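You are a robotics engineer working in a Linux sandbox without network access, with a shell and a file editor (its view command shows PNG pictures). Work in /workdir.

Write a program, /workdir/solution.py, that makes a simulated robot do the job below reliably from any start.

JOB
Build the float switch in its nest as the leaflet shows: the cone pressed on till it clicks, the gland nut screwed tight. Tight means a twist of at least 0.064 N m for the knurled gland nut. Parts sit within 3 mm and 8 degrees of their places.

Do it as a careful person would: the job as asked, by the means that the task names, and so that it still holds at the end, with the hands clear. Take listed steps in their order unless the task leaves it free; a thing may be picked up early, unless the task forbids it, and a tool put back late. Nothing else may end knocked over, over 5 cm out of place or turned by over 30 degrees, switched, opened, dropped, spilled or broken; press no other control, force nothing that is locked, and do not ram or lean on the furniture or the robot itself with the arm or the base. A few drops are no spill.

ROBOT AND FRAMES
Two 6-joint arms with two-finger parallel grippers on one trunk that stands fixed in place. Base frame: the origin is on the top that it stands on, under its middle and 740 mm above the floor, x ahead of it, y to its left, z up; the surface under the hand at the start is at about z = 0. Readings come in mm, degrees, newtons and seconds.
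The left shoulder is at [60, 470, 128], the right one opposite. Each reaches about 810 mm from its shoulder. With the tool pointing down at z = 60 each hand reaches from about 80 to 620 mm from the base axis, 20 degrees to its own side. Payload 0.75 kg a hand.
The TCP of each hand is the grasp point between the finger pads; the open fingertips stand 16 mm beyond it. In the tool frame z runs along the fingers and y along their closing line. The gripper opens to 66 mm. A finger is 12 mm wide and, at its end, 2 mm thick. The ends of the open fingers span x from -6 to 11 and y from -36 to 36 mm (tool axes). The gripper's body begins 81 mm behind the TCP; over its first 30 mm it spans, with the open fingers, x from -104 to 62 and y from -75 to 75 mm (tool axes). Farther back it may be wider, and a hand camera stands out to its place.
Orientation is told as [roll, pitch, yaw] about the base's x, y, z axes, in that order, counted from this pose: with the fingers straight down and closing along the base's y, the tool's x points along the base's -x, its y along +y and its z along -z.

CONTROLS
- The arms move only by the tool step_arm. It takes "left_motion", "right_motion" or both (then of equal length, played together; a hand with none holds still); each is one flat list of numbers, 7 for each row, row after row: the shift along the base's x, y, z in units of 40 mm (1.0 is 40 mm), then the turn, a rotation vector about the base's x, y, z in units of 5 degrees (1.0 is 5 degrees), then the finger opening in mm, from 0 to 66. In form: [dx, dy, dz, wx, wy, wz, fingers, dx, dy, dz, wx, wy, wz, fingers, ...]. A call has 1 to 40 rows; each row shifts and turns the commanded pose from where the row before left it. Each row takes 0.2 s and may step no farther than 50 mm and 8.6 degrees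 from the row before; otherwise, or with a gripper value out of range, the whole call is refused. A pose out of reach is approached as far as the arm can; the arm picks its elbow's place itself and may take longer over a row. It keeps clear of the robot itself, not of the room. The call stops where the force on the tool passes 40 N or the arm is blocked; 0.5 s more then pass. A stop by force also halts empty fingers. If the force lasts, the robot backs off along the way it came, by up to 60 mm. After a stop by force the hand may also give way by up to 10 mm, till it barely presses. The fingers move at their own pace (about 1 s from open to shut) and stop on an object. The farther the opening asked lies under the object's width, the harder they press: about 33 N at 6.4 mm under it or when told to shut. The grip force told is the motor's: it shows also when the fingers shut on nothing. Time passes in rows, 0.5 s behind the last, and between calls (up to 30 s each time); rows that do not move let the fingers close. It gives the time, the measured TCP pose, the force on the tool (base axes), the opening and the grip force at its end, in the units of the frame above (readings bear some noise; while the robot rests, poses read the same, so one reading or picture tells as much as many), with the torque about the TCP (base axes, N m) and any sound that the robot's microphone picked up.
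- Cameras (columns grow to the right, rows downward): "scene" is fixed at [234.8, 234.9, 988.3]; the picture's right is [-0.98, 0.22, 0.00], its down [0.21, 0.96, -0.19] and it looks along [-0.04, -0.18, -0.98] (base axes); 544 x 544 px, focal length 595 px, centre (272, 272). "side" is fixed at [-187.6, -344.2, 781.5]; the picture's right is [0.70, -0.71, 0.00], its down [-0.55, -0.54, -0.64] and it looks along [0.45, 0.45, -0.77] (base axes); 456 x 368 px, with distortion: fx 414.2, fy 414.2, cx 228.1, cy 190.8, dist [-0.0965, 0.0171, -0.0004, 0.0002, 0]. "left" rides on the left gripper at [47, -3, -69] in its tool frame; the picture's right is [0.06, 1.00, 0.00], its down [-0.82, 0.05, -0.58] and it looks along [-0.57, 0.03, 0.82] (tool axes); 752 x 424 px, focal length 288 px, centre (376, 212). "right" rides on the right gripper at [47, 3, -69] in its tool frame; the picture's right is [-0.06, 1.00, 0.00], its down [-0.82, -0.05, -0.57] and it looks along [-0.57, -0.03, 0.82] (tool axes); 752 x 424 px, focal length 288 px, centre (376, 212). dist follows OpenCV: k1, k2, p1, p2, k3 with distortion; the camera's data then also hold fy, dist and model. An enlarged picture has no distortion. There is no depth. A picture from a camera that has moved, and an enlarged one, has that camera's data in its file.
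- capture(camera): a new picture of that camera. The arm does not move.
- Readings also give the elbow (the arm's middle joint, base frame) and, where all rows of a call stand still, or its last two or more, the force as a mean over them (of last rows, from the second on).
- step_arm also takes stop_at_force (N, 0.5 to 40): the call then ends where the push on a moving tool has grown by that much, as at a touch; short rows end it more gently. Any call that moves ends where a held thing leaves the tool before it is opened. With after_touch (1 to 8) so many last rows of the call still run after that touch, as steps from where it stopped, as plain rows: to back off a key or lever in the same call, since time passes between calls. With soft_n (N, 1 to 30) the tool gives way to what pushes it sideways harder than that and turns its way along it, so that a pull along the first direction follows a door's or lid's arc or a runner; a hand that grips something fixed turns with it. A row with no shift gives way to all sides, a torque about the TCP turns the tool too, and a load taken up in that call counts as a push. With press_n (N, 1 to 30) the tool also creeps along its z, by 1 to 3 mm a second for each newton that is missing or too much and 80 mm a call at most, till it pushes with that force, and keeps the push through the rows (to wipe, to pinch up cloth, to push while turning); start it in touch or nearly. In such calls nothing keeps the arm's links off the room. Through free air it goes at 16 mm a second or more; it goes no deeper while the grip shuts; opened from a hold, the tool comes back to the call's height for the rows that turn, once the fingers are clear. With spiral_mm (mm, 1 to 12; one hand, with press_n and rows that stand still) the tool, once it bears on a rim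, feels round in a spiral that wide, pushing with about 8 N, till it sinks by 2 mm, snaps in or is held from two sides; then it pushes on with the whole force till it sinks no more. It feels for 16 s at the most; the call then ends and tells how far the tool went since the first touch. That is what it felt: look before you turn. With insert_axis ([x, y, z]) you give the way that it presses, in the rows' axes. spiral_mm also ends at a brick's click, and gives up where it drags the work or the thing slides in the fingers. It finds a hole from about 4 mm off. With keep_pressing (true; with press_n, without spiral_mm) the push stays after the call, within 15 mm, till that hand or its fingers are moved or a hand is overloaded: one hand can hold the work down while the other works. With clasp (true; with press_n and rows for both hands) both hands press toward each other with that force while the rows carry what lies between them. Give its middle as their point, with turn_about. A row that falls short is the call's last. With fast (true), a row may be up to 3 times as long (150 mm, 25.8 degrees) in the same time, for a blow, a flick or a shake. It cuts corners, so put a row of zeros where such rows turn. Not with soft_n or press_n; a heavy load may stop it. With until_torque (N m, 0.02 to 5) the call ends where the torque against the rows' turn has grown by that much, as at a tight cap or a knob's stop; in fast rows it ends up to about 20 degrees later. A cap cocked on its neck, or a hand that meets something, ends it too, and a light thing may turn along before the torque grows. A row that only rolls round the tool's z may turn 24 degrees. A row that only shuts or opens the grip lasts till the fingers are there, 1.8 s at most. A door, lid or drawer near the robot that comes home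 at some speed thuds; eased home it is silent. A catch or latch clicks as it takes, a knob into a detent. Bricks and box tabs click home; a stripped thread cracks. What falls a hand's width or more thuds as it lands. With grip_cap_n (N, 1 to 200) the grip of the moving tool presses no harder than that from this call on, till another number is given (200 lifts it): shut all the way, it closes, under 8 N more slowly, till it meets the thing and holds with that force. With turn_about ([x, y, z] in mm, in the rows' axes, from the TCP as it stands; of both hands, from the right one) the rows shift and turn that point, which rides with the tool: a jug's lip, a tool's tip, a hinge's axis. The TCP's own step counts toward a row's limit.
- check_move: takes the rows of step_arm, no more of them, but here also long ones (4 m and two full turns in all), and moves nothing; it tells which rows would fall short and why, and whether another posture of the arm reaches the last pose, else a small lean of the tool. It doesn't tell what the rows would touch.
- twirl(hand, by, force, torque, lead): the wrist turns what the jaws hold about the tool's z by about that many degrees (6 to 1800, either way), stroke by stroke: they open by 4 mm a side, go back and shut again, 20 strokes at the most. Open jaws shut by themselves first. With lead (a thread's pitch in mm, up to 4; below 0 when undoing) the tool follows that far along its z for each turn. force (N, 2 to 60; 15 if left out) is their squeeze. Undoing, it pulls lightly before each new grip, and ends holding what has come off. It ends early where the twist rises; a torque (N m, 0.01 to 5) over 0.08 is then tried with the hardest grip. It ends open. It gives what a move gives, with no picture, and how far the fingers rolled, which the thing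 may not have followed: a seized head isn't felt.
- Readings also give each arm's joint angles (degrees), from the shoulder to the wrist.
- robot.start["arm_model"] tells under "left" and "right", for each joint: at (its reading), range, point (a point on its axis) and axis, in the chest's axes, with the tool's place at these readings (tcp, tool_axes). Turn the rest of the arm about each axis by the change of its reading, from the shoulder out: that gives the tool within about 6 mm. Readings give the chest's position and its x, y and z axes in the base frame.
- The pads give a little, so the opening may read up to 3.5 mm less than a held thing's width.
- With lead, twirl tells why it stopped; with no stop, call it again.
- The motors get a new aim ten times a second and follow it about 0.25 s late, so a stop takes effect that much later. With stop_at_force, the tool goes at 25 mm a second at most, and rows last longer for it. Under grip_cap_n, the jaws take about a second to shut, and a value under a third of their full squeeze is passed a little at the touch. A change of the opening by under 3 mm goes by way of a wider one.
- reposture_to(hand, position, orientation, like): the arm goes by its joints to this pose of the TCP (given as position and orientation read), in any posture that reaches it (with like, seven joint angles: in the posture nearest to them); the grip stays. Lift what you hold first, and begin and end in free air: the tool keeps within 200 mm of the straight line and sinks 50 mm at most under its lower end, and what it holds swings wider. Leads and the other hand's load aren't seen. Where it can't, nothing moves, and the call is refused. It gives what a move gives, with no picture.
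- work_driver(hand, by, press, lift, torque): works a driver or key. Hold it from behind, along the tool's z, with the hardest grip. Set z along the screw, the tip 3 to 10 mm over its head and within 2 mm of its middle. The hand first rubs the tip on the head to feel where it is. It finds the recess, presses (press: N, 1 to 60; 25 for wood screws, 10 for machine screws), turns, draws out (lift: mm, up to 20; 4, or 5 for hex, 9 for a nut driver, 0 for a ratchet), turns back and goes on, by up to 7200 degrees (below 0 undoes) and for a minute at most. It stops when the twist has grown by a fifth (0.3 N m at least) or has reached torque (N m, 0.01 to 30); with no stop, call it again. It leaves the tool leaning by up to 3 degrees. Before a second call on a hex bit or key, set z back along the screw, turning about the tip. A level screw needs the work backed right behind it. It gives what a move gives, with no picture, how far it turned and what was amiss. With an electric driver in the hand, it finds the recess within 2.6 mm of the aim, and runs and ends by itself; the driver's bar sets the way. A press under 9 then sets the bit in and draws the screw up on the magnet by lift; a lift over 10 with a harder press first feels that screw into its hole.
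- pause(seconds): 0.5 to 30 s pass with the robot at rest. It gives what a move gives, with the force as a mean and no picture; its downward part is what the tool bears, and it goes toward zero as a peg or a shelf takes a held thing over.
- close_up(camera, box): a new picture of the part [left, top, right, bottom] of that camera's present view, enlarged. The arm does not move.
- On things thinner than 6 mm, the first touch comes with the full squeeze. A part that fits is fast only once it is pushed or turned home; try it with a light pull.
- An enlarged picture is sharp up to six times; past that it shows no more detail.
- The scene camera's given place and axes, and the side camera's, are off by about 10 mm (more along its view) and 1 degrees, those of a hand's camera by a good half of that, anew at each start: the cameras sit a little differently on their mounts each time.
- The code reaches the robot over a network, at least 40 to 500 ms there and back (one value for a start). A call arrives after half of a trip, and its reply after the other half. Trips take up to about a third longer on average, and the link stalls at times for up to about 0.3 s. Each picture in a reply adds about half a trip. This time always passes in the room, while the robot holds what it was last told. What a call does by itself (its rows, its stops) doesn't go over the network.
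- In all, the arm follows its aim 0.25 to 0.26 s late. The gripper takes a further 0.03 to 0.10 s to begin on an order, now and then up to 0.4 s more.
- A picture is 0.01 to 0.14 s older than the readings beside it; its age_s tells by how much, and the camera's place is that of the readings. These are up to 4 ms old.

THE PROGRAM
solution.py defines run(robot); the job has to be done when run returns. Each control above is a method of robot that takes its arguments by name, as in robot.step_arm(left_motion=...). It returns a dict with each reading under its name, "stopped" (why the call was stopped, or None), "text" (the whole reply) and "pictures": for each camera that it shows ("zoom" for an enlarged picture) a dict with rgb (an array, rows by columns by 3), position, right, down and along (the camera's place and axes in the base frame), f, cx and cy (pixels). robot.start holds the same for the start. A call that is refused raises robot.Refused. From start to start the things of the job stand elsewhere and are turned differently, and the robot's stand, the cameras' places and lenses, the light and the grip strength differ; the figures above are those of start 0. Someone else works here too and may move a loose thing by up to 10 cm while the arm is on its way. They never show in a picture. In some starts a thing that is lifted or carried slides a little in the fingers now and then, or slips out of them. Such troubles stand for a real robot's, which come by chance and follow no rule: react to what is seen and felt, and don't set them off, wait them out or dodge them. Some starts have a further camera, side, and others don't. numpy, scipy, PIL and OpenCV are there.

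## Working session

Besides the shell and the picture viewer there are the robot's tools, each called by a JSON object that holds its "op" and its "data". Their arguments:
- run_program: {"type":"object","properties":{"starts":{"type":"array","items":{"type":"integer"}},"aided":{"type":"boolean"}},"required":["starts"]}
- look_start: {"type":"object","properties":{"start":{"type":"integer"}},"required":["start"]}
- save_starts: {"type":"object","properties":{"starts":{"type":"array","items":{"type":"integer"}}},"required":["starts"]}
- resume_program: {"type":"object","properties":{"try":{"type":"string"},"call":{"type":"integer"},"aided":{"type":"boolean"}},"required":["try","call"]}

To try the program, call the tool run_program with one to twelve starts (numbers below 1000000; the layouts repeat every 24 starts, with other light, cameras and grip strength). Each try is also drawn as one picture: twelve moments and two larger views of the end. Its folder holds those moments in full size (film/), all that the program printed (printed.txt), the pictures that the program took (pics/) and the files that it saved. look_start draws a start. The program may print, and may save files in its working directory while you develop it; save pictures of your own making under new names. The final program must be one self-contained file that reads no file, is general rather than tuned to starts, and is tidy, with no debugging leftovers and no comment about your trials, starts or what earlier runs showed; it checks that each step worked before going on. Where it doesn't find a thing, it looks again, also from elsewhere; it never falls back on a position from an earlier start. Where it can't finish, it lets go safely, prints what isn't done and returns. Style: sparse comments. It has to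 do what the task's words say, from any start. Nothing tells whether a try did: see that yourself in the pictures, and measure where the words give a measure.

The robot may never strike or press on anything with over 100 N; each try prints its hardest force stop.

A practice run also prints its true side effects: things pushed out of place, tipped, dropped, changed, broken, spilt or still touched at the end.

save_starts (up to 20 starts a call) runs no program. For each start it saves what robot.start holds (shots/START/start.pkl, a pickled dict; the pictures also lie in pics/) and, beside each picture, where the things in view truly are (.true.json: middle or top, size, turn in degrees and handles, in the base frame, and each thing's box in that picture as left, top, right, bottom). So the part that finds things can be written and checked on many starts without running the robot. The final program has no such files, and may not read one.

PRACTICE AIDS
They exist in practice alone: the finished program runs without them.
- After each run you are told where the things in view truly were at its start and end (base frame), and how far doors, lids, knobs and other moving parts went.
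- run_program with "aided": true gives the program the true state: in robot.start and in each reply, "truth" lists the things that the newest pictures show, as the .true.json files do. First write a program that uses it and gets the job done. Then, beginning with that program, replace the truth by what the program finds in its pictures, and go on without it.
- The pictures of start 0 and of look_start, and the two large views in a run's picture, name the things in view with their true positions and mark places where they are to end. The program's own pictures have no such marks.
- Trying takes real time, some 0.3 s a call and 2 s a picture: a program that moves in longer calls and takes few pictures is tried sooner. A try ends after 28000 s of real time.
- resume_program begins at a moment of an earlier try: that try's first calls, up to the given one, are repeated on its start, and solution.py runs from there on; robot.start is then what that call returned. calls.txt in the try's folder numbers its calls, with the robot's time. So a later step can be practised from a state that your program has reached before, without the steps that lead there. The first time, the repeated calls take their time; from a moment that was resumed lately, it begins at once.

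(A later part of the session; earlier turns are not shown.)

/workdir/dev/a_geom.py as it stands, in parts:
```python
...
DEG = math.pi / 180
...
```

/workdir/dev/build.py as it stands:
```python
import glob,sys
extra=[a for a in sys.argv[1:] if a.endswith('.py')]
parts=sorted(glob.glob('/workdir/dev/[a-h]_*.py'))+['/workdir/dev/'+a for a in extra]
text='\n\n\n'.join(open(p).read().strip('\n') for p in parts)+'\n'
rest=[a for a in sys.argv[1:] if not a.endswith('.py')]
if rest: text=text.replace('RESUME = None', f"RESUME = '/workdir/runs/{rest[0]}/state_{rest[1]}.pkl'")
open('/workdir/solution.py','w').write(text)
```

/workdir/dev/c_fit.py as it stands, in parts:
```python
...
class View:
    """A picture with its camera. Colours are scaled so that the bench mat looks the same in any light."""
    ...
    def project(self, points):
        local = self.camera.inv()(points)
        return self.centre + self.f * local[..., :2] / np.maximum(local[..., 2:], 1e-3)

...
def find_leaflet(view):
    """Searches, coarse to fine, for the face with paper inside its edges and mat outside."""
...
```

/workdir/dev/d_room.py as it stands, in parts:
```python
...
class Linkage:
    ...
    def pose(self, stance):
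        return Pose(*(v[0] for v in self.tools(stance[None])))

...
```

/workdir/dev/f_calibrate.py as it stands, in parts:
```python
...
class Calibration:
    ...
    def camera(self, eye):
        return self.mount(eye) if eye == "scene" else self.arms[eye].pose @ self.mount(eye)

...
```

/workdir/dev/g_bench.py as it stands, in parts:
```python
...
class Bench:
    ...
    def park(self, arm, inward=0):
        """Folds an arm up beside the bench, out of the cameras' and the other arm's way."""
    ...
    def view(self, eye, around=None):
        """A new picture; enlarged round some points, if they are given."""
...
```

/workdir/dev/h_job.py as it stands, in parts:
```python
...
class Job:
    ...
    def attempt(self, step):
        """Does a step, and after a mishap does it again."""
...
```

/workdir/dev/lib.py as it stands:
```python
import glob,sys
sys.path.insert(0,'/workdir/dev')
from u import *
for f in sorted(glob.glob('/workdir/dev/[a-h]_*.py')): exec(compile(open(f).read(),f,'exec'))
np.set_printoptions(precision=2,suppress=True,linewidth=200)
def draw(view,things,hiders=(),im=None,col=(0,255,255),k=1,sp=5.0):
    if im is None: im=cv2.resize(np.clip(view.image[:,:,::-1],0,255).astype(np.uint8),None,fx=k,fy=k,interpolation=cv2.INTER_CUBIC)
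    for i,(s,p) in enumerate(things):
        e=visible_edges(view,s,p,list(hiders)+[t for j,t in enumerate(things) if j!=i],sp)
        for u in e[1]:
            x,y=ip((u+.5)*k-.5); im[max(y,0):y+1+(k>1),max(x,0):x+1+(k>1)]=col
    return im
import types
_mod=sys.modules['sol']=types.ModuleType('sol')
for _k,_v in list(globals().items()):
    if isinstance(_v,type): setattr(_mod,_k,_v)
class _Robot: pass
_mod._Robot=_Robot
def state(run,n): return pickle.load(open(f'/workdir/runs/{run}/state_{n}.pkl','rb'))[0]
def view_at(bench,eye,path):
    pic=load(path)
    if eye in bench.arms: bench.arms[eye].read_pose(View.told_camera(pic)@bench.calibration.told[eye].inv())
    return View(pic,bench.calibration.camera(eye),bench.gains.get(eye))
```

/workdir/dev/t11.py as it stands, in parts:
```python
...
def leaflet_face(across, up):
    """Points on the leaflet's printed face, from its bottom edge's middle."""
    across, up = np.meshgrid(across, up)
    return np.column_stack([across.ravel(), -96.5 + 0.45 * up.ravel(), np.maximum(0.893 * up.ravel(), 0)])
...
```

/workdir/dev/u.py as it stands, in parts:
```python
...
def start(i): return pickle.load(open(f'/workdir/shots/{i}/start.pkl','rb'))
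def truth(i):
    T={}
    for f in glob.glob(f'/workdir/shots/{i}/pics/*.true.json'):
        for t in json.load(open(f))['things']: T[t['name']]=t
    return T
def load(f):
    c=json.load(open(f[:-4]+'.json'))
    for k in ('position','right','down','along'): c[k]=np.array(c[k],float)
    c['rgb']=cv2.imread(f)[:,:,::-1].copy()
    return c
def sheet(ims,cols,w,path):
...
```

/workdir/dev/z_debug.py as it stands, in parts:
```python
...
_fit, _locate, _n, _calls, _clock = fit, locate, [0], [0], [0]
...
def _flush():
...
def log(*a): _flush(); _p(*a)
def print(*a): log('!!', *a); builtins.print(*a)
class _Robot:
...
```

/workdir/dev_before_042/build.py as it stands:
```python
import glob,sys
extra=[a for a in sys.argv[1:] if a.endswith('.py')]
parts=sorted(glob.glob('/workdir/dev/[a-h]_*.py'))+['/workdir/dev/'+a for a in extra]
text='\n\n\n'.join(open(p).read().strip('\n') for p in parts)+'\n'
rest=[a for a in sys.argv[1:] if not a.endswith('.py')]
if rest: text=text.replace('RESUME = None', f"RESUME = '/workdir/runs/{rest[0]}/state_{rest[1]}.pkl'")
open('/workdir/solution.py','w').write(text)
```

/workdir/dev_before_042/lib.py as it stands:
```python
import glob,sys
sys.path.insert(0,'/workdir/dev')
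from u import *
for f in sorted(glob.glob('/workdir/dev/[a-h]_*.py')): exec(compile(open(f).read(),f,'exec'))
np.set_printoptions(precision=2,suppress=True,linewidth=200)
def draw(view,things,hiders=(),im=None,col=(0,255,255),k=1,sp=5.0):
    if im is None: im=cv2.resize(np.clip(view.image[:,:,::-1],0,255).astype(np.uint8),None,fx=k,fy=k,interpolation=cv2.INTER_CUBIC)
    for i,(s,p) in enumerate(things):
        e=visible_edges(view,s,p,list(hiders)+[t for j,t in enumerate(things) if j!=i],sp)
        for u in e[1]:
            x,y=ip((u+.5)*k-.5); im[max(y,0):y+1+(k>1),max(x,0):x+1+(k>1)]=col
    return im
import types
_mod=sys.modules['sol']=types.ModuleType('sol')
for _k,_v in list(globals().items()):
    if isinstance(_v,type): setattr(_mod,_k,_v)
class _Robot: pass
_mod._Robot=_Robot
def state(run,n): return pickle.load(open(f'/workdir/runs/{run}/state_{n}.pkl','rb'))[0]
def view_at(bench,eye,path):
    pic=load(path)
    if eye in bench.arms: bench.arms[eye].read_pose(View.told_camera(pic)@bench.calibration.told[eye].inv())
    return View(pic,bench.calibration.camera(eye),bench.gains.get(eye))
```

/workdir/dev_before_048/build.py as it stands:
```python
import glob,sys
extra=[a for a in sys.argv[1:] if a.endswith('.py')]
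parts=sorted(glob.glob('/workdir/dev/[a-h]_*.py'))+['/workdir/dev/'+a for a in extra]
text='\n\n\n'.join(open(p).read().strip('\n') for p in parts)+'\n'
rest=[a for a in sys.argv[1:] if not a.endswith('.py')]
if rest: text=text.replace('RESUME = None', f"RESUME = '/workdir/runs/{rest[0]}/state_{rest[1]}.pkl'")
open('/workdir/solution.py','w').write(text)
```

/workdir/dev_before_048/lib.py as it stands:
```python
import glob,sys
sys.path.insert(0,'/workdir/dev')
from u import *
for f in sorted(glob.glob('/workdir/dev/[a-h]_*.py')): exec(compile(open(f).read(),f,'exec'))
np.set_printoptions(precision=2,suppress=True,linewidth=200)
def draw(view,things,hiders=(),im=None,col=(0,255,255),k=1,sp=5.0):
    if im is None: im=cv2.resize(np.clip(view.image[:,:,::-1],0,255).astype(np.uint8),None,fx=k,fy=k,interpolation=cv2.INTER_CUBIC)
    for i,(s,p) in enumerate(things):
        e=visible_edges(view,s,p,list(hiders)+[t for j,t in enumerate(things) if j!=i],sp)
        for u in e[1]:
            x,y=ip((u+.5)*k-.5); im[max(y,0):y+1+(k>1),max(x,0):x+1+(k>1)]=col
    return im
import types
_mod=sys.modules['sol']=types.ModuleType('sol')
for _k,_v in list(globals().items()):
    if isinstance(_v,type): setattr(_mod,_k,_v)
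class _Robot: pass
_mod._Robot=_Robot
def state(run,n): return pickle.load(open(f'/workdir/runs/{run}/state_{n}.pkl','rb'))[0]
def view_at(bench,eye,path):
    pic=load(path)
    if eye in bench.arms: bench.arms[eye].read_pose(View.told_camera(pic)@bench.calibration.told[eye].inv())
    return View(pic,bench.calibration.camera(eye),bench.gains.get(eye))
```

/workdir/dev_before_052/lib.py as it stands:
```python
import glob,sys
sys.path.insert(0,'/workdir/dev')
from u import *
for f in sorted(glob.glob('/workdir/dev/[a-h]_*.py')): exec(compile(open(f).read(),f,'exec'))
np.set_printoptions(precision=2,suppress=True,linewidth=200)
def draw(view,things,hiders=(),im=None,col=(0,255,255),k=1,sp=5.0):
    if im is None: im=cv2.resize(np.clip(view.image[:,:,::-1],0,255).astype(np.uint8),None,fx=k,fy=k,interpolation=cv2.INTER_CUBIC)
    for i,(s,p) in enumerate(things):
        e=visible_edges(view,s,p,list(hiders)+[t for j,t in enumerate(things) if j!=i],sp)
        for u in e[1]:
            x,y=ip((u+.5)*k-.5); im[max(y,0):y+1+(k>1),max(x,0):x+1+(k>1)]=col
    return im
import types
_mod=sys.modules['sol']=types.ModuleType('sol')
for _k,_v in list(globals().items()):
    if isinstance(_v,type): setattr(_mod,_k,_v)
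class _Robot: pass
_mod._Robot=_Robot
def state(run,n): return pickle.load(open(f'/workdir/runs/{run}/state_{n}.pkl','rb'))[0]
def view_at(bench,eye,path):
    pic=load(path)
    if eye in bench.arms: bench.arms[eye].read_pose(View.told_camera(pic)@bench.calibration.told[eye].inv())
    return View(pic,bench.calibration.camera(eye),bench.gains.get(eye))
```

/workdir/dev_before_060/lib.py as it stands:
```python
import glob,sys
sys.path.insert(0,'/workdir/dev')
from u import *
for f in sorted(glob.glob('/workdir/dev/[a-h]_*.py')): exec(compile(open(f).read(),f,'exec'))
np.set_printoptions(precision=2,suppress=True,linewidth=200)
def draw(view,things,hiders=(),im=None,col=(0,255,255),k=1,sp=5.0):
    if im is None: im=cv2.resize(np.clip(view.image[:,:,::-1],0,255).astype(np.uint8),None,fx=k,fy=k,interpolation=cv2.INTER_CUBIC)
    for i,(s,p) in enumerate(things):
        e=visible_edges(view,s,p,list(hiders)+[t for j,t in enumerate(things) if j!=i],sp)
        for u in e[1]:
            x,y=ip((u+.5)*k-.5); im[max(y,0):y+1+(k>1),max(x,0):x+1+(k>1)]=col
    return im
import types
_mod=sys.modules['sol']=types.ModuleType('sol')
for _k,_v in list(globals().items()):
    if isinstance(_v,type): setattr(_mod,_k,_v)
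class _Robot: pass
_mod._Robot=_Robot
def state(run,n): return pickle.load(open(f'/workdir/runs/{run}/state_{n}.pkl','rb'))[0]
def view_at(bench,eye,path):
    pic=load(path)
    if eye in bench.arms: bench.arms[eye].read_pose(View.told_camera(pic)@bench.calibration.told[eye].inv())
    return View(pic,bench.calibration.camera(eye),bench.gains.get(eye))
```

```bash
cd /workdir; cat dev/d_room.py
```

```text
# ---------------------------------------------------------------- the arms' geometry and the room around them

class Linkage:
    """An arm's geometry. Its joints: bearing, rise, elbow, and the wrist's roll, pitch and roll.

    A stance is a tool pose with a level closing line: bearing and radius from the shoulder, height, roll and lean.
    """
    AXES = np.array([(0, 0, 1), (0, -1, 0), (0, 1, 0), (1, 0, 0), (0, 1, 0), (1, 0, 0)], float)
    FLANGE = np.array([(0, 0, 1), (0, 1, 0), (-1, 0, 0)], float)
    LINKS = np.array([(130, 26, 0, 32), (170, 34, 0, 32), (210, 42, 0, 32), (250, 48, 0, 34), (290, 45, 0, 42),
                      (306, 0, 0, 44), (306, 0, 50, 42), (306, 0, 100, 30), (306, 0, 140, 30), (306, 0, 180, 32),
                      (306, 0, 220, 36), (306, 0, 260, 38)], float)

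    def __init__(self, model, chest):
        points = np.array(model["point"]) + chest
        self.shoulder = points[1]
        self.upper, self.fore = norm(points[3] - points[1]), norm(points[5] - points[3])
        self.hand = norm(model["tcp"] + chest - points[5])

    def chain(self, q):
        """The tool's pose, and each joint's axis and place."""
        R, p, axes, places = np.eye(3), self.shoulder, [], []
        for angle, axis, length in zip(q, self.AXES, (0, self.upper, self.fore, 0, 0, self.hand)):
            axes.append(R @ axis)
            places.append(p)
            R = R @ turn(axis * angle)
            p = p + R[:, 0] * length
        return Pose(p, R @ self.FLANGE), np.array(axes), np.array(places)

    def bends(self, radius, height):
        """Rise and elbow angle that put the wrist at this radius and height from the shoulder."""
        u, f, d = self.upper, self.fore, np.hypot(radius, height)
        rise = np.arctan2(height, radius) + np.arccos(np.clip((u * u + d * d - f * f) / (2 * u * d), -1, 1))
        return rise, np.arccos(np.clip((d * d - u * u - f * f) / (2 * u * f), -1, 1))

    def joints(self, pose):
        x, y, z = pose.p - self.hand * pose.R[:, 2] - self.shoulder
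        bearing = math.atan2(y, x)
        rise, elbow = self.bends(math.hypot(x, y), z)
        M = turn((0, rise - elbow, 0)) @ turn(-UP * bearing) @ pose.R @ self.FLANGE.T
        return np.array([bearing, rise, elbow, math.atan2(M[1, 0], -M[2, 0]), math.acos(np.clip(M[0, 0], -1, 1)),
                         math.atan2(M[0, 1], M[0, 2])])

    def stance(self, pose):
        x, y, _ = pose.p - self.shoulder
        bearing, yaw = math.atan2(y, x), math.atan2(-pose.R[0, 1], pose.R[1, 1])
        return np.array([bearing, math.hypot(x, y), pose.p[2], wrap(yaw - bearing), math.asin(pose.R[2, 0])])

    def tools(self, stances):
        bearing, radius, z, roll, lean = stances.T
        c, s, cl, sl = np.cos(bearing + roll), np.sin(bearing + roll), np.cos(lean), np.sin(lean)
        p = np.column_stack([radius * np.cos(bearing), radius * np.sin(bearing), z]) + [*self.shoulder[:2], 0]
        return p, np.array([[-c * cl, -s, -c * sl], [-s * cl, c, -s * sl], [sl, 0 * c, -cl]]).transpose(2, 0, 1)

    def pose(self, stance):
        return Pose(*(v[0] for v in self.tools(stance[None])))

    def balls(self, stances, hand):
        """Spheres (x, y, z, radius) that cover the arm in each stance, and how far (roughly mm) it is within reach."""
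        p, R = self.tools(stances)
        wrist = p - self.hand * R[:, :, 2] - self.shoulder
        radius, outward = np.hypot(*wrist[:, :2].T), unit(wrist * [1, 1, 0])
        rise, elbow = self.bends(radius, wrist[:, 2])
        along, back, fore = (np.cos(a)[:, None] * outward + np.outer(np.sin(a), UP)
                             for a in (rise, rise + math.pi / 2, rise - elbow))
        links = self.LINKS[:, :3] @ np.stack([along, back, fore], 1) + self.shoulder
        centres = np.concatenate([links, p[:, None] + hand[:, :3] @ R.transpose(0, 2, 1)], 1)
        radii = np.tile(np.r_[self.LINKS[:, 3], hand[:, 3]], (len(p), 1))
        pitch = np.arccos(np.clip((fore * R[:, :, 2]).sum(1), -1, 1))
        leeway = [self.upper + self.fore - 3 - np.linalg.norm(wrist, axis=1), radius - 100,
                  300 * (122 * DEG - pitch), 300 * (pitch - 20 * DEG), 300 * (168 * DEG - abs(stances[:, 3])),
                  300 * (165 * DEG - abs(stances[:, 0]))]
        return np.dstack([centres, radii]).astype(np.float32), np.min(leeway, 0)


def hand_balls(gap):
    body = [(0, 0, -100, 24), (47, 0, -72, 18), (40, 0, -100, 20), (-45, 0, -105, 24), (-85, 0, -108, 26),
            (-115, 0, -115, 30), (0, 0, -140, 42), (0, 0, -195, 48)]
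    for side in (-1, 1):
        body += [(0, 30 * side, -100, 24), (0, 60 * side, -100, 22)]
        body += [(x, side * (gap / 2 + y), z, r) for x, y, z, r in
                 ((2.5, 1, 12, 4.5), (2, 3, 3, 7), (1, 7, -10, 11), (-1, 12, -28, 16), (-5, 14, -55, 22))]
    return np.array(body, float)


def leaflet_face(across, up):
    """Points on the leaflet's printed face, counted from the middle of its bottom edge."""
    across, up = (v.ravel() for v in np.meshgrid(across, up))
    return np.column_stack([across, 0.5 * up - 96.5, np.maximum(0.866 * up, 0)])


LEAFLET = Block("white", np.vstack([leaflet_face([-210, 210], [0, 306]), [(-210, 100, 0), (210, 100, 0)],
                                    [(-210, 62, 265), (210, 62, 265)]]))
POLE = np.array([-4.0, 0, 110]), unit(np.array([-0.335, 0, 1])), 17.0


def post_distance(balls, posts):
    """From each sphere to the nearest of some upright cylinders (x, y, radius, height)."""
    if not len(posts):
        return np.full(balls.shape[:-1], np.inf)
    x, y, radius, height = np.array(posts, np.float32).T
    aside = np.hypot(balls[..., :1] - x, balls[..., 1:2] - y) - radius
    above = balls[..., 2:3] - height
    distance = np.hypot(np.maximum(aside, 0), np.maximum(above, 0)) + np.minimum(np.maximum(aside, above), 0)
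    return distance.min(-1) - balls[..., 3]


class Room:
    """What one arm must keep clear of: fixed posts, loose things as posts, the leaflet, the pole and the other arm."""

    def __init__(self, linkage, hand, fixed, loose, leaflet, other):
        self.linkage, self.hand = linkage, hand
        self.fixed, self.loose, self.leaflet, self.other = fixed, loose, leaflet, other

    def clearance(self, stances):
        """The least distance to anything in each stance. Distances to the small loose things count double."""
        balls, leeway = self.linkage.balls(np.atleast_2d(stances), self.hand)
        centres, radii = balls[..., :3], balls[..., 3]
        foot, axis, radius = POLE
        local = self.leaflet.inv()(centres)
        hand = balls[:, -len(self.hand):]
        distances = [post_distance(hand, self.fixed), 2 * post_distance(hand, self.loose),
                     np.linalg.norm(np.cross(centres - foot, axis), axis=-1) - radius - radii,
                     (local @ LEAFLET.planes[:, :3].T + LEAFLET.planes[:, 3]).max(-1) - radii]
        if len(self.other):
            squares = ((centres ** 2).sum(-1)[..., None] + (self.other[:, :3] ** 2).sum(-1)
                       - 2 * centres @ self.other[:, :3].T)
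            distances.append((np.sqrt(np.abs(squares)) - self.other[:, 3]).min(-1) - radii)
        return np.minimum(np.hstack(distances).min(1), 2 * leeway)

    def route(self, start, goal, comfort):
        """Corner stances from start to goal that keep their distance, and the least clearance on the way."""
        scale = np.array([400, 1, 1, 100, 400.0])
        share = ((np.arange(10) + 0.5) / 10)[:, None]
        random = np.random.default_rng(0)

        def judge(vias):
            corners = np.concatenate([np.tile(start, (len(vias), 1, 1)), vias, np.tile(goal, (len(vias), 1, 1))], 1)
            legs = np.diff(corners, axis=1)
            stances = corners[:, :-1, None] + share * legs[:, :, None]
            clear = self.clearance(stances.reshape(-1, 5)).reshape(stances.shape[:3])
            lack = np.maximum(1 - clear / comfort, 0)
            cost = (1 + 10 * lack ** 2).mean(2) * np.linalg.norm(legs * scale, axis=2)
            return cost.sum(1) + 100 * np.maximum(ends - clear.min((1, 2)), 0), clear.min((1, 2))

        ends = min(0.6 * comfort, *self.clearance([start, goal]))
        best = start + np.array([[1 / 3], [2 / 3]]) * (goal - start)
        cost, clear = judge(best[None])
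        if clear[0] >= comfort:
            return [start, goal], clear[0]
        high = np.array([start, goal])
        high[:, 2] = max(start[2], goal[2])
        for _ in range(3):
            for spread in (140, 140, 90, 60, 40, 25, 15):
                vias = random.normal(size=(60, 2, 5)) * (random.random((60, 2, 5)) < 0.5) * spread / scale
                vias[:30] += best
                vias[30:] += high if spread > 100 else best
                vias[0], vias[30] = best, high
                vias[..., 2] = np.maximum(vias[..., 2], min(start[2], goal[2]))
                cost, clear = judge(vias)
                best = vias[np.argmin(cost)]
            if clear[np.argmin(cost)] > min(ends - 3, 10):
                break
        return [start, *best, goal], clear[np.argmin(cost)]
```

{"op": "save_starts", "data": {"starts": [470,422,446,443]}}

```text
shots/470: start.pkl, pics/000_scene.true.json, pics/000_right.true.json, pics/000_left.true.json, pics/000_side.true.json
shots/422: start.pkl, pics/000_scene.true.json, pics/000_right.true.json, pics/000_left.true.json, pics/000_side.true.json
shots/446: start.pkl, pics/000_scene.true.json, pics/000_right.true.json, pics/000_left.true.json, pics/000_side.true.json
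shots/443: start.pkl, pics/000_scene.true.json, pics/000_right.true.json, pics/000_left.true.json, pics/000_side.true.json
```

{"op": "look_start", "data": {"start": 470}}

```text
clock: 0.0
left_position: [364.4, 430.2, 315.6]
left_orientation: [0.1, 0.5, 0.0]
left_force: [0.5, -0.8, 0.6]
left_moment: [0.02, -0.02, 0.05]
left_finger_gap: 66.1
left_gripper_force: 0.1
left_joint angles: [7.5, -7.4, 0.0, 81.5, 0.0, 106.5, 7.4]
left_elbow: [79.9, 466.9, 432.9]
right_position: [396.1, -469.6, 204.1]
right_orientation: [0.1, 0.6, 0.1]
right_force: [0.1, -0.3, 0.1]
right_moment: [0.03, 0.02, -0.02]
right_finger_gap: 66.1
right_gripper_force: 0.0
right_joint angles: [0.0, -3.8, 0.0, 99.1, 0.1, 85.4, -0.2]
right_elbow: [98.9, -470.0, 430.9]
chest position: [0.2, 0.2, 128.2]
chest axes: [[1.0, 0.0, 0.0], [0.0, 1.0, 0.0], [0.0, 0.0, 1.0]]
pictures: runs/077_start470/pics/000_scene.png, runs/077_start470/pics/000_right.png, runs/077_start470/pics/000_left.png, runs/077_start470/pics/000_side.png
```

```bash
cd /workdir/dev; cat > t31.py <<'E'
from lib import *
ims=[]
for i in (470,422,446,14):
    st=start(i); v=View(st['pictures']['scene']); pose,score=find_leaflet(v)
    T=truth(i); L=T.get('leaflet')
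    print(i,'found',pose.p.round(),round(pose.yaw/DEG),round(score,2),'true',L and (L['centre'],L.get('yaw')))
    im=st['pictures']['scene']['rgb'][:,:,::-1].copy()
    q=v.project(pose(leaflet_face([-210,210],[0,306])))[[0,1,3,2]]
    cv2.polylines(im,[q.astype(np.int32)],True,(0,255,255),1); ims.append(im)
sheet(ims,4,420,'/workdir/pics/a.png')
E
python3 t31.py
```

```text
470 found [448. -22.   0.] -136 0.64 true None
422 found [420. -10.   0.] -135 0.86 true None
446 found [432. -20.   0.] -135 0.72 true None
14 found [408. -20.   0.] -136 0.76 true ([419.0, -11.0, 133.0], -136.0)
```

View /workdir/pics/a.png

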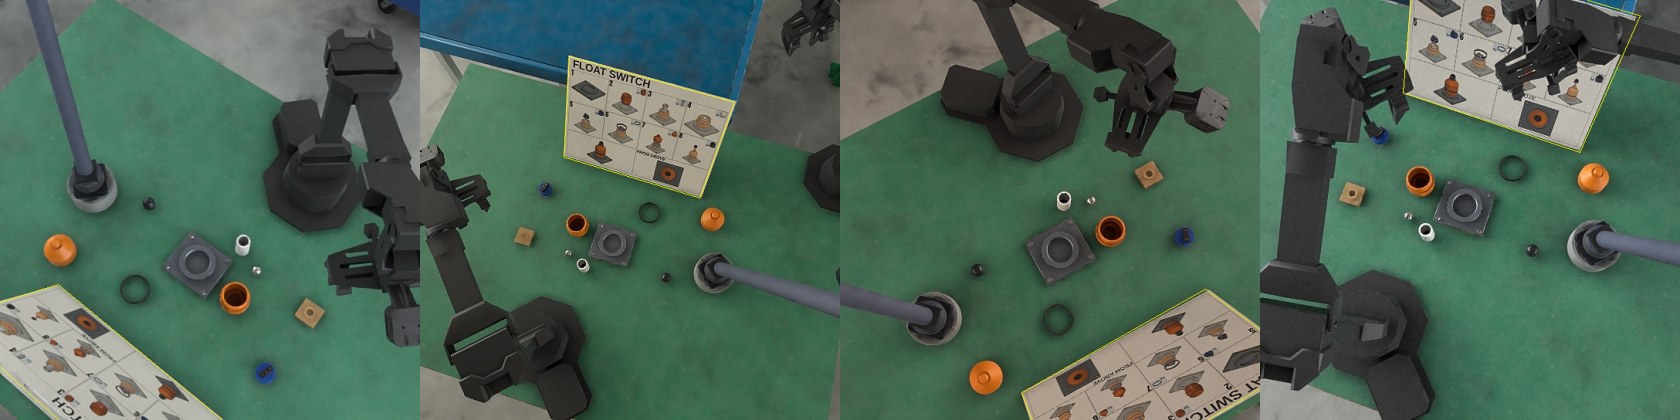

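```bash
cd /workdir; cat > dev/n17.py <<'E'
# practice only: the opening of a job, with the leaflet's fits logged
_find = find_leaflet
def find_leaflet(view, *a):
    pose, score = _find(view, *a); k = len([f for f in os.listdir('.') if f.startswith('leaf')])
    print('leaflet', pose.p.round(), round(pose.yaw / DEG), round(score, 2), 'call', _calls[0])
    pickle.dump((view.image, view.camera.p, view.camera.R, view.f, view.centre), open(f'leaf{k}.pkl', 'wb')); return pose, score
def run(robot):
    try:
        r = _Robot(robot); r.start = pickle.load(open('/workdir/shots/470/start.pkl', 'rb'))
        job = Job(r); job.attempt(job.begin); job.bench.park(job.arm); r.capture(camera='scene')
    except Exception: log(traceback.format_exc()); builtins.print(traceback.format_exc()[-600:])
    finally: _flush()
E
python3 dev/build.py z_debug.py n17.py
```

```text
(no output)
```

{"op": "resume_program", "data": {"try": "075_start470", "call": 1}}

```text
start 470: the program ran to its end; ended at 117 s after 54 calls; force stops 1, the hardest at 40 N; side effects: none; picture: runs/078_start470/film.png
truly, at the start (base frame, mm): float cup middle [285.0, 260.0, 25.0], turned 25.0 degrees; ball guide middle [179.0, 295.0, 25.0], turned -131.0 degrees; steel ball middle [232.0, 315.0, 10.0], turned -70.0 degrees; microswitch carrier middle [432.0, 295.0, 13.0], turned 115.0 degrees; float gasket middle [231.0, 66.0, 4.0], turned -146.0 degrees; float cone middle [129.0, -77.0, 30.0], turned 17.0 degrees; knurled gland nut middle [50.0, 114.0, 11.0], turned -27.0 degrees; ball rest middle [332.0, 403.0, 6.0], turned -135.0 degrees
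truly, at the end (base frame, mm): float cup middle [285.0, 260.0, 25.0], turned 25.0 degrees; ball guide middle [179.0, 295.0, 25.0], turned -131.0 degrees; steel ball middle [232.0, 315.0, 10.0], turned -70.0 degrees; microswitch carrier middle [432.0, 295.0, 13.0], turned 115.0 degrees; float gasket middle [206.0, 96.0, 4.0], turned -144.0 degrees; float cone middle [129.0, -77.0, 30.0], turned 17.0 degrees; knurled gland nut middle [50.0, 114.0, 11.0], turned -27.0 degrees; ball rest middle [332.0, 403.0, 6.0], turned -135.0 degrees; leaflet middle [391.0, 78.0, 133.0], turned -143.0 degrees
leaflet [-364.  380.    0.] 44 0.52 call 1
leaflet [-380.  372.    0.] 45 0.51 call 26
Mishap: the right arm was stopped on its way. Trying again.
leaflet [-368.  386.    0.] 44 0.52 call 30
leaflet [384.  74.   0.] -143 0.77 call 41
leaflet [384.  78.   0.] -142 0.76 call 52
```

```bash
cd /workdir; cp plain_075.py solution.py; d=$(ls -d runs/*_start470 | tail -1); echo $d; grep "travel\|!!\|>>" $d/log.txt | cut -c1-200
```

```text
runs/078_start470
!! leaflet [-364.  380.    0.] 44 0.52 call 1
travel(left, [310.2 470.2 280. ]) -> None miss [ 0.2 -0.4  0.6  0.  -0.5  0. ] stance [  0.09 249.8  279.4   -0.09   0.5 ] #2(+1) t4
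travel(right, [ 310.2 -469.8  280. ]) -> None miss [-1.4  0.3  0.3  0.2  0.  -0.2] stance [ -0.07 251.4  279.7    0.27  -0.  ] #3(+1) t6
travel(left, [181.1  198.17 150.  ]) -> None miss [ 2.2  -1.03 -0.9  -0.1   0.3  -0.2 ] stance [-66.35 295.86 150.9   66.55  -0.3 ] #18(+1) t16
travel(left, [198.18 195.54 115.  ]) -> None miss [-0.26 -0.67  0.14 -0.26 -0.38  0.08] stance [ -63.23  306.89  114.86 -156.85   -0.46] #21(+1) t25
travel(left, [197.23 200.47 115.  ]) -> None miss [ 0.81 -0.5   0.96  0.45 -0.07  0.4 ] stance [-63.16 301.73 114.04 -47.24  -0.44] #24(+1) t30
!! leaflet [-380.  372.    0.] 45 0.51 call 26
travel(left, [310.2 470.2 280. ]) -> None miss [-2.68 -0.97 -0.21 -0.55  0.82 -0.04] stance [  0.22 252.68 280.21  -0.18  -0.82] #27(+1) t38
   >> 28 ['stops so far: 1, the hardest at 40 N', 'stopped in row 23 (right hand): the force on the tool passed its limit at 40 N (the readings are from after the stop); the commanded pose is now the 
travel(right, [161.76 136.28 132.2 ]) FAILED the right arm was stopped on its way #28 t43
!! Mishap: the right arm was stopped on its way. Trying again.
   >> 29 ['stops so far: 1, the hardest at 40 N']
!! leaflet [-368.  386.    0.] 44 0.52 call 30
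   >> 31 ['stops so far: 1, the hardest at 40 N']
travel(right, [ 310.2 -469.8  280. ]) -> None miss [  4.6    1.7  -14.1   -0.19   2.5    0.3 ] stance [ -0.4  245.41 294.1    0.11  -2.5 ] #31(+1) t50
   >> 33 ['stops so far: 1, the hardest at 40 N']
travel(left, [182.5  196.54 150.  ]) -> None miss [-0.67 -0.45  2.78 -0.36 -1.02  0.08] stance [-65.77 299.6  147.22  65.68   1.02] #33(+1) t54
   >> 36 ['stops so far: 1, the hardest at 40 N']
travel(left, [199.49 193.99 115.  ]) -> None miss [ 1.58  0.36  0.77 -0.03  0.94 -0.15] stance [ -63.53  308.97  114.23 -156.32    0.7 ] #36(+1) t63
   >> 39 ['stops so far: 1, the hardest at 40 N']
travel(left, [197.95 199.57 115.  ]) -> None miss [-0.2  -0.36  0.24 -0.74 -0.31  0.11] stance [-62.96 303.44 114.76 -47.14   0.59] #39(+1) t69
!! leaflet [384.  74.   0.] -143 0.77 call 41
   >> 42 ['stops so far: 1, the hardest at 40 N']
travel(left, [310.2 470.2 280. ]) -> None miss [-0.65 -1.31  0.36  0.11  0.29  0.11] stance [  0.3  250.66 279.64  -0.41  -0.29] #42(+1) t76
   >> 43 ['stops so far: 1, the hardest at 40 N']
travel(right, [162.12 135.68 132.2 ]) -> None miss [ 8.62  6.68 15.6   1.58 -0.27 -0.06] stance [ 81.14 606.03 116.6  -21.07 -22.5 ] #43(+1) t85
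   >> 46 ['stops so far: 1, the hardest at 40 N']
   >> 47 ['stops so far: 1, the hardest at 40 N']
travel(right, [168.89 148.07  99.01]) -> None miss [-1.36 -0.51 -1.55  0.85 -0.35  0.09] stance [ 79.91 628.1  100.56 160.    33.09] #47(+2) t96
   >> 50 ['stops so far: 1, the hardest at 40 N']
travel(right, [196.71 150.67 104.5 ]) -> None miss [-2.18  1.3   4.   -0.46  0.55  0.65] stance [ 77.37 634.52 100.5   11.97 -24.46] #50(+1) t106
!! leaflet [384.  78.   0.] -142 0.76 call 52
   >> 53 ['stops so far: 1, the hardest at 40 N']
travel(right, [ 310.2 -469.8  280. ]) -> None miss [ -5.52   5.16 -18.09   0.13   1.34  -0.08] stance [ -1.16 255.58 298.09   1.24  -1.34] #53(+1) t117
```

{"op": "save_starts", "data": {"starts": [1008,1009,1010,1011,1012,1013,1014,1015,1016,1017,1018,1019,1020,1021,1022,1023,1024,1025,1026,1027]}}

```text
shots/1008: start.pkl, pics/000_scene.true.json, pics/000_right.true.json, pics/000_left.true.json, pics/000_side.true.json
shots/1009: start.pkl, pics/000_scene.true.json, pics/000_right.true.json, pics/000_left.true.json, pics/000_side.true.json
shots/1010: start.pkl, pics/000_scene.true.json, pics/000_right.true.json, pics/000_left.true.json, pics/000_side.true.json
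shots/1011: start.pkl, pics/000_scene.true.json, pics/000_right.true.json, pics/000_left.true.json, pics/000_side.true.json
shots/1012: start.pkl, pics/000_scene.true.json, pics/000_right.true.json, pics/000_left.true.json, pics/000_side.true.json
shots/1013: start.pkl, pics/000_scene.true.json, pics/000_right.true.json, pics/000_left.true.json, pics/000_side.true.json
shots/1014: start.pkl, pics/000_scene.true.json, pics/000_right.true.json, pics/000_left.true.json, pics/000_side.true.json
shots/1015: start.pkl, pics/000_scene.true.json, pics/000_right.true.json, pics/000_left.true.json, pics/000_side.true.json
shots/1016: start.pkl, pics/000_scene.true.json, pics/000_right.true.json, pics/000_left.true.json, pics/000_side.true.json
shots/1017: start.pkl, pics/000_scene.true.json, pics/000_right.true.json, pics/000_left.true.json, pics/000_side.true.json
shots/1018: start.pkl, pics/000_scene.true.json, pics/000_right.true.json, pics/000_left.true.json, pics/000_side.true.json
shots/1019: start.pkl, pics/000_scene.true.json, pics/000_right.true.json, pics/000_left.true.json, pics/000_side.true.json
shots/1020: start.pkl, pics/000_scene.true.json, pics/000_right.true.json, pics/000_left.true.json, pics/000_side.true.json
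shots/1021: start.pkl, pics/000_scene.true.json, pics/000_right.true.json, pics/000_left.true.json, pics/000_side.true.json
shots/1022: start.pkl, pics/000_scene.true.json, pics/000_right.true.json, pics/000_left.true.json, pics/000_side.true.json
shots/1023: start.pkl, pics/000_scene.true.json, pics/000_right.true.json, pics/000_left.true.json, pics/000_side.true.json
shots/1024: start.pkl, pics/000_scene.true.json, pics/000_right.true.json, pics/000_left.true.json, pics/000_side.true.json
shots/1025: start.pkl, pics/000_scene.true.json, pics/000_right.true.json, pics/000_left.true.json, pics/000_side.true.json
shots/1026: start.pkl, pics/000_scene.true.json, pics/000_right.true.json, pics/000_left.true.json, pics/000_side.true.json
shots/1027: start.pkl, pics/000_scene.true.json, pics/000_right.true.json, pics/000_left.true.json, pics/000_side.true.json
```

{"op": "save_starts", "data": {"starts": [1028,1029,1030,1031,1032,1033,1034,1035,1036,1037,1038,1039,1040,1041,1042,1043,1044,1045,1046,1047]}}

```text
shots/1028: start.pkl, pics/000_scene.true.json, pics/000_right.true.json, pics/000_left.true.json, pics/000_side.true.json
shots/1029: start.pkl, pics/000_scene.true.json, pics/000_right.true.json, pics/000_left.true.json, pics/000_side.true.json
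shots/1030: start.pkl, pics/000_scene.true.json, pics/000_right.true.json, pics/000_left.true.json, pics/000_side.true.json
shots/1031: start.pkl, pics/000_scene.true.json, pics/000_right.true.json, pics/000_left.true.json, pics/000_side.true.json
shots/1032: start.pkl, pics/000_scene.true.json, pics/000_right.true.json, pics/000_left.true.json, pics/000_side.true.json
shots/1033: start.pkl, pics/000_scene.true.json, pics/000_right.true.json, pics/000_left.true.json, pics/000_side.true.json
shots/1034: start.pkl, pics/000_scene.true.json, pics/000_right.true.json, pics/000_left.true.json, pics/000_side.true.json
shots/1035: start.pkl, pics/000_scene.true.json, pics/000_right.true.json, pics/000_left.true.json, pics/000_side.true.json
shots/1036: start.pkl, pics/000_scene.true.json, pics/000_right.true.json, pics/000_left.true.json, pics/000_side.true.json
shots/1037: start.pkl, pics/000_scene.true.json, pics/000_right.true.json, pics/000_left.true.json, pics/000_side.true.json
shots/1038: start.pkl, pics/000_scene.true.json, pics/000_right.true.json, pics/000_left.true.json, pics/000_side.true.json
shots/1039: start.pkl, pics/000_scene.true.json, pics/000_right.true.json, pics/000_left.true.json, pics/000_side.true.json
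shots/1040: start.pkl, pics/000_scene.true.json, pics/000_right.true.json, pics/000_left.true.json, pics/000_side.true.json
shots/1041: start.pkl, pics/000_scene.true.json, pics/000_right.true.json, pics/000_left.true.json, pics/000_side.true.json
shots/1042: start.pkl, pics/000_scene.true.json, pics/000_right.true.json, pics/000_left.true.json, pics/000_side.true.json
shots/1043: start.pkl, pics/000_scene.true.json, pics/000_right.true.json, pics/000_left.true.json, pics/000_side.true.json
shots/1044: start.pkl, pics/000_scene.true.json, pics/000_right.true.json, pics/000_left.true.json, pics/000_side.true.json
shots/1045: start.pkl, pics/000_scene.true.json, pics/000_right.true.json, pics/000_left.true.json, pics/000_side.true.json
shots/1046: start.pkl, pics/000_scene.true.json, pics/000_right.true.json, pics/000_left.true.json, pics/000_side.true.json
shots/1047: start.pkl, pics/000_scene.true.json, pics/000_right.true.json, pics/000_left.true.json, pics/000_side.true.json
```

{"op": "save_starts", "data": {"starts": [1048,1049,1050,1051,1052,1053,1054,1055,1056,1057,1058,1059,1060,1061,1062,1063,1064,1065,1066,1067]}}

```text
shots/1048: start.pkl, pics/000_scene.true.json, pics/000_right.true.json, pics/000_left.true.json, pics/000_side.true.json
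shots/1049: start.pkl, pics/000_scene.true.json, pics/000_right.true.json, pics/000_left.true.json, pics/000_side.true.json
shots/1050: start.pkl, pics/000_scene.true.json, pics/000_right.true.json, pics/000_left.true.json, pics/000_side.true.json
shots/1051: start.pkl, pics/000_scene.true.json, pics/000_right.true.json, pics/000_left.true.json, pics/000_side.true.json
shots/1052: start.pkl, pics/000_scene.true.json, pics/000_right.true.json, pics/000_left.true.json, pics/000_side.true.json
shots/1053: start.pkl, pics/000_scene.true.json, pics/000_right.true.json, pics/000_left.true.json, pics/000_side.true.json
shots/1054: start.pkl, pics/000_scene.true.json, pics/000_right.true.json, pics/000_left.true.json, pics/000_side.true.json
shots/1055: start.pkl, pics/000_scene.true.json, pics/000_right.true.json, pics/000_left.true.json, pics/000_side.true.json
shots/1056: start.pkl, pics/000_scene.true.json, pics/000_right.true.json, pics/000_left.true.json, pics/000_side.true.json
shots/1057: start.pkl, pics/000_scene.true.json, pics/000_right.true.json, pics/000_left.true.json, pics/000_side.true.json
shots/1058: start.pkl, pics/000_scene.true.json, pics/000_right.true.json, pics/000_left.true.json, pics/000_side.true.json
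shots/1059: start.pkl, pics/000_scene.true.json, pics/000_right.true.json, pics/000_left.true.json, pics/000_side.true.json
shots/1060: start.pkl, pics/000_scene.true.json, pics/000_right.true.json, pics/000_left.true.json, pics/000_side.true.json
shots/1061: start.pkl, pics/000_scene.true.json, pics/000_right.true.json, pics/000_left.true.json, pics/000_side.true.json
shots/1062: start.pkl, pics/000_scene.true.json, pics/000_right.true.json, pics/000_left.true.json, pics/000_side.true.json
shots/1063: start.pkl, pics/000_scene.true.json, pics/000_right.true.json, pics/000_left.true.json, pics/000_side.true.json
shots/1064: start.pkl, pics/000_scene.true.json, pics/000_right.true.json, pics/000_left.true.json, pics/000_side.true.json
shots/1065: start.pkl, pics/000_scene.true.json, pics/000_right.true.json, pics/000_left.true.json, pics/000_side.true.json
shots/1066: start.pkl, pics/000_scene.true.json, pics/000_right.true.json, pics/000_left.true.json, pics/000_side.true.json
shots/1067: start.pkl, pics/000_scene.true.json, pics/000_right.true.json, pics/000_left.true.json, pics/000_side.true.json
```

{"op": "save_starts", "data": {"starts": [1068,1069,1070,1071,1072,1073,1074,1075,1076,1077,1078,1079,1080,1081,1082,1083,1084,1085,1086,1087]}}

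```text
shots/1068: start.pkl, pics/000_scene.true.json, pics/000_right.true.json, pics/000_left.true.json, pics/000_side.true.json
shots/1069: start.pkl, pics/000_scene.true.json, pics/000_right.true.json, pics/000_left.true.json, pics/000_side.true.json
shots/1070: start.pkl, pics/000_scene.true.json, pics/000_right.true.json, pics/000_left.true.json, pics/000_side.true.json
shots/1071: start.pkl, pics/000_scene.true.json, pics/000_right.true.json, pics/000_left.true.json, pics/000_side.true.json
shots/1072: start.pkl, pics/000_scene.true.json, pics/000_right.true.json, pics/000_left.true.json, pics/000_side.true.json
shots/1073: start.pkl, pics/000_scene.true.json, pics/000_right.true.json, pics/000_left.true.json, pics/000_side.true.json
shots/1074: start.pkl, pics/000_scene.true.json, pics/000_right.true.json, pics/000_left.true.json, pics/000_side.true.json
shots/1075: start.pkl, pics/000_scene.true.json, pics/000_right.true.json, pics/000_left.true.json, pics/000_side.true.json
shots/1076: start.pkl, pics/000_scene.true.json, pics/000_right.true.json, pics/000_left.true.json, pics/000_side.true.json
shots/1077: start.pkl, pics/000_scene.true.json, pics/000_right.true.json, pics/000_left.true.json, pics/000_side.true.json
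shots/1078: start.pkl, pics/000_scene.true.json, pics/000_right.true.json, pics/000_left.true.json, pics/000_side.true.json
shots/1079: start.pkl, pics/000_scene.true.json, pics/000_right.true.json, pics/000_left.true.json, pics/000_side.true.json
shots/1080: start.pkl, pics/000_scene.true.json, pics/000_right.true.json, pics/000_left.true.json, pics/000_side.true.json
shots/1081: start.pkl, pics/000_scene.true.json, pics/000_right.true.json, pics/000_left.true.json, pics/000_side.true.json
shots/1082: start.pkl, pics/000_scene.true.json, pics/000_right.true.json, pics/000_left.true.json, pics/000_side.true.json
shots/1083: start.pkl, pics/000_scene.true.json, pics/000_right.true.json, pics/000_left.true.json, pics/000_side.true.json
shots/1084: start.pkl, pics/000_scene.true.json, pics/000_right.true.json, pics/000_left.true.json, pics/000_side.true.json
shots/1085: start.pkl, pics/000_scene.true.json, pics/000_right.true.json, pics/000_left.true.json, pics/000_side.true.json
shots/1086: start.pkl, pics/000_scene.true.json, pics/000_right.true.json, pics/000_left.true.json, pics/000_side.true.json
shots/1087: start.pkl, pics/000_scene.true.json, pics/000_right.true.json, pics/000_left.true.json, pics/000_side.true.json
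```

{"op": "save_starts", "data": {"starts": [1088,1089,1090,1091,1092,1093,1094,1095,1096,1097,1098,1099,1100,1101,1102,1103,1104,1105,1106,1107]}}

```text
shots/1088: start.pkl, pics/000_scene.true.json, pics/000_right.true.json, pics/000_left.true.json, pics/000_side.true.json
shots/1089: start.pkl, pics/000_scene.true.json, pics/000_right.true.json, pics/000_left.true.json, pics/000_side.true.json
shots/1090: start.pkl, pics/000_scene.true.json, pics/000_right.true.json, pics/000_left.true.json, pics/000_side.true.json
shots/1091: start.pkl, pics/000_scene.true.json, pics/000_right.true.json, pics/000_left.true.json, pics/000_side.true.json
shots/1092: start.pkl, pics/000_scene.true.json, pics/000_right.true.json, pics/000_left.true.json, pics/000_side.true.json
shots/1093: start.pkl, pics/000_scene.true.json, pics/000_right.true.json, pics/000_left.true.json, pics/000_side.true.json
shots/1094: start.pkl, pics/000_scene.true.json, pics/000_right.true.json, pics/000_left.true.json, pics/000_side.true.json
shots/1095: start.pkl, pics/000_scene.true.json, pics/000_right.true.json, pics/000_left.true.json, pics/000_side.true.json
shots/1096: start.pkl, pics/000_scene.true.json, pics/000_right.true.json, pics/000_left.true.json, pics/000_side.true.json
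shots/1097: start.pkl, pics/000_scene.true.json, pics/000_right.true.json, pics/000_left.true.json, pics/000_side.true.json
shots/1098: start.pkl, pics/000_scene.true.json, pics/000_right.true.json, pics/000_left.true.json, pics/000_side.true.json
shots/1099: start.pkl, pics/000_scene.true.json, pics/000_right.true.json, pics/000_left.true.json, pics/000_side.true.json
shots/1100: start.pkl, pics/000_scene.true.json, pics/000_right.true.json, pics/000_left.true.json, pics/000_side.true.json
shots/1101: start.pkl, pics/000_scene.true.json, pics/000_right.true.json, pics/000_left.true.json, pics/000_side.true.json
shots/1102: start.pkl, pics/000_scene.true.json, pics/000_right.true.json, pics/000_left.true.json, pics/000_side.true.json
shots/1103: start.pkl, pics/000_scene.true.json, pics/000_right.true.json, pics/000_left.true.json, pics/000_side.true.json
shots/1104: start.pkl, pics/000_scene.true.json, pics/000_right.true.json, pics/000_left.true.json, pics/000_side.true.json
shots/1105: start.pkl, pics/000_scene.true.json, pics/000_right.true.json, pics/000_left.true.json, pics/000_side.true.json
shots/1106: start.pkl, pics/000_scene.true.json, pics/000_right.true.json, pics/000_left.true.json, pics/000_side.true.json
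shots/1107: start.pkl, pics/000_scene.true.json, pics/000_right.true.json, pics/000_left.true.json, pics/000_side.true.json
```

```bash
cd /workdir; rm -rf dev_075; mkdir dev_075; cp dev/[a-h]_*.py dev_075/; cd dev; cat > t32.py <<'E'
from lib import *
ids=sorted(int(d) for d in os.listdir('/workdir/shots'))
L={}
for i in ids:
    t=truth(i).get('leaflet')
    if t: L.setdefault(i%24,[]).append((*t['centre'][:2],t['yaw']))
for k in range(24): print(k,len(L.get(k,[])),set(L.get(k,[])))
E
python3 t32.py
```

```text
0 6 {(-70.0, -174.0, 134.0)}
1 0 set()
2 7 {(362.0, -52.0, -149.0)}
3 3 {(-87.0, 202.0, 48.0)}
4 0 set()
5 6 {(-68.0, 210.0, 41.0)}
6 0 set()
7 0 set()
8 0 set()
9 1 {(410.0, -10.0, -138.0)}
10 0 set()
11 6 {(191.0, 276.0, 39.0)}
12 0 set()
13 0 set()
14 2 {(419.0, -11.0, -136.0)}
15 5 {(-72.0, 202.0, 49.0)}
16 0 set()
17 0 set()
18 0 set()
19 2 {(256.0, -19.0, -146.0)}
20 6 {(293.0, -134.0, -143.0)}
21 0 set()
22 0 set()
23 0 set()
```

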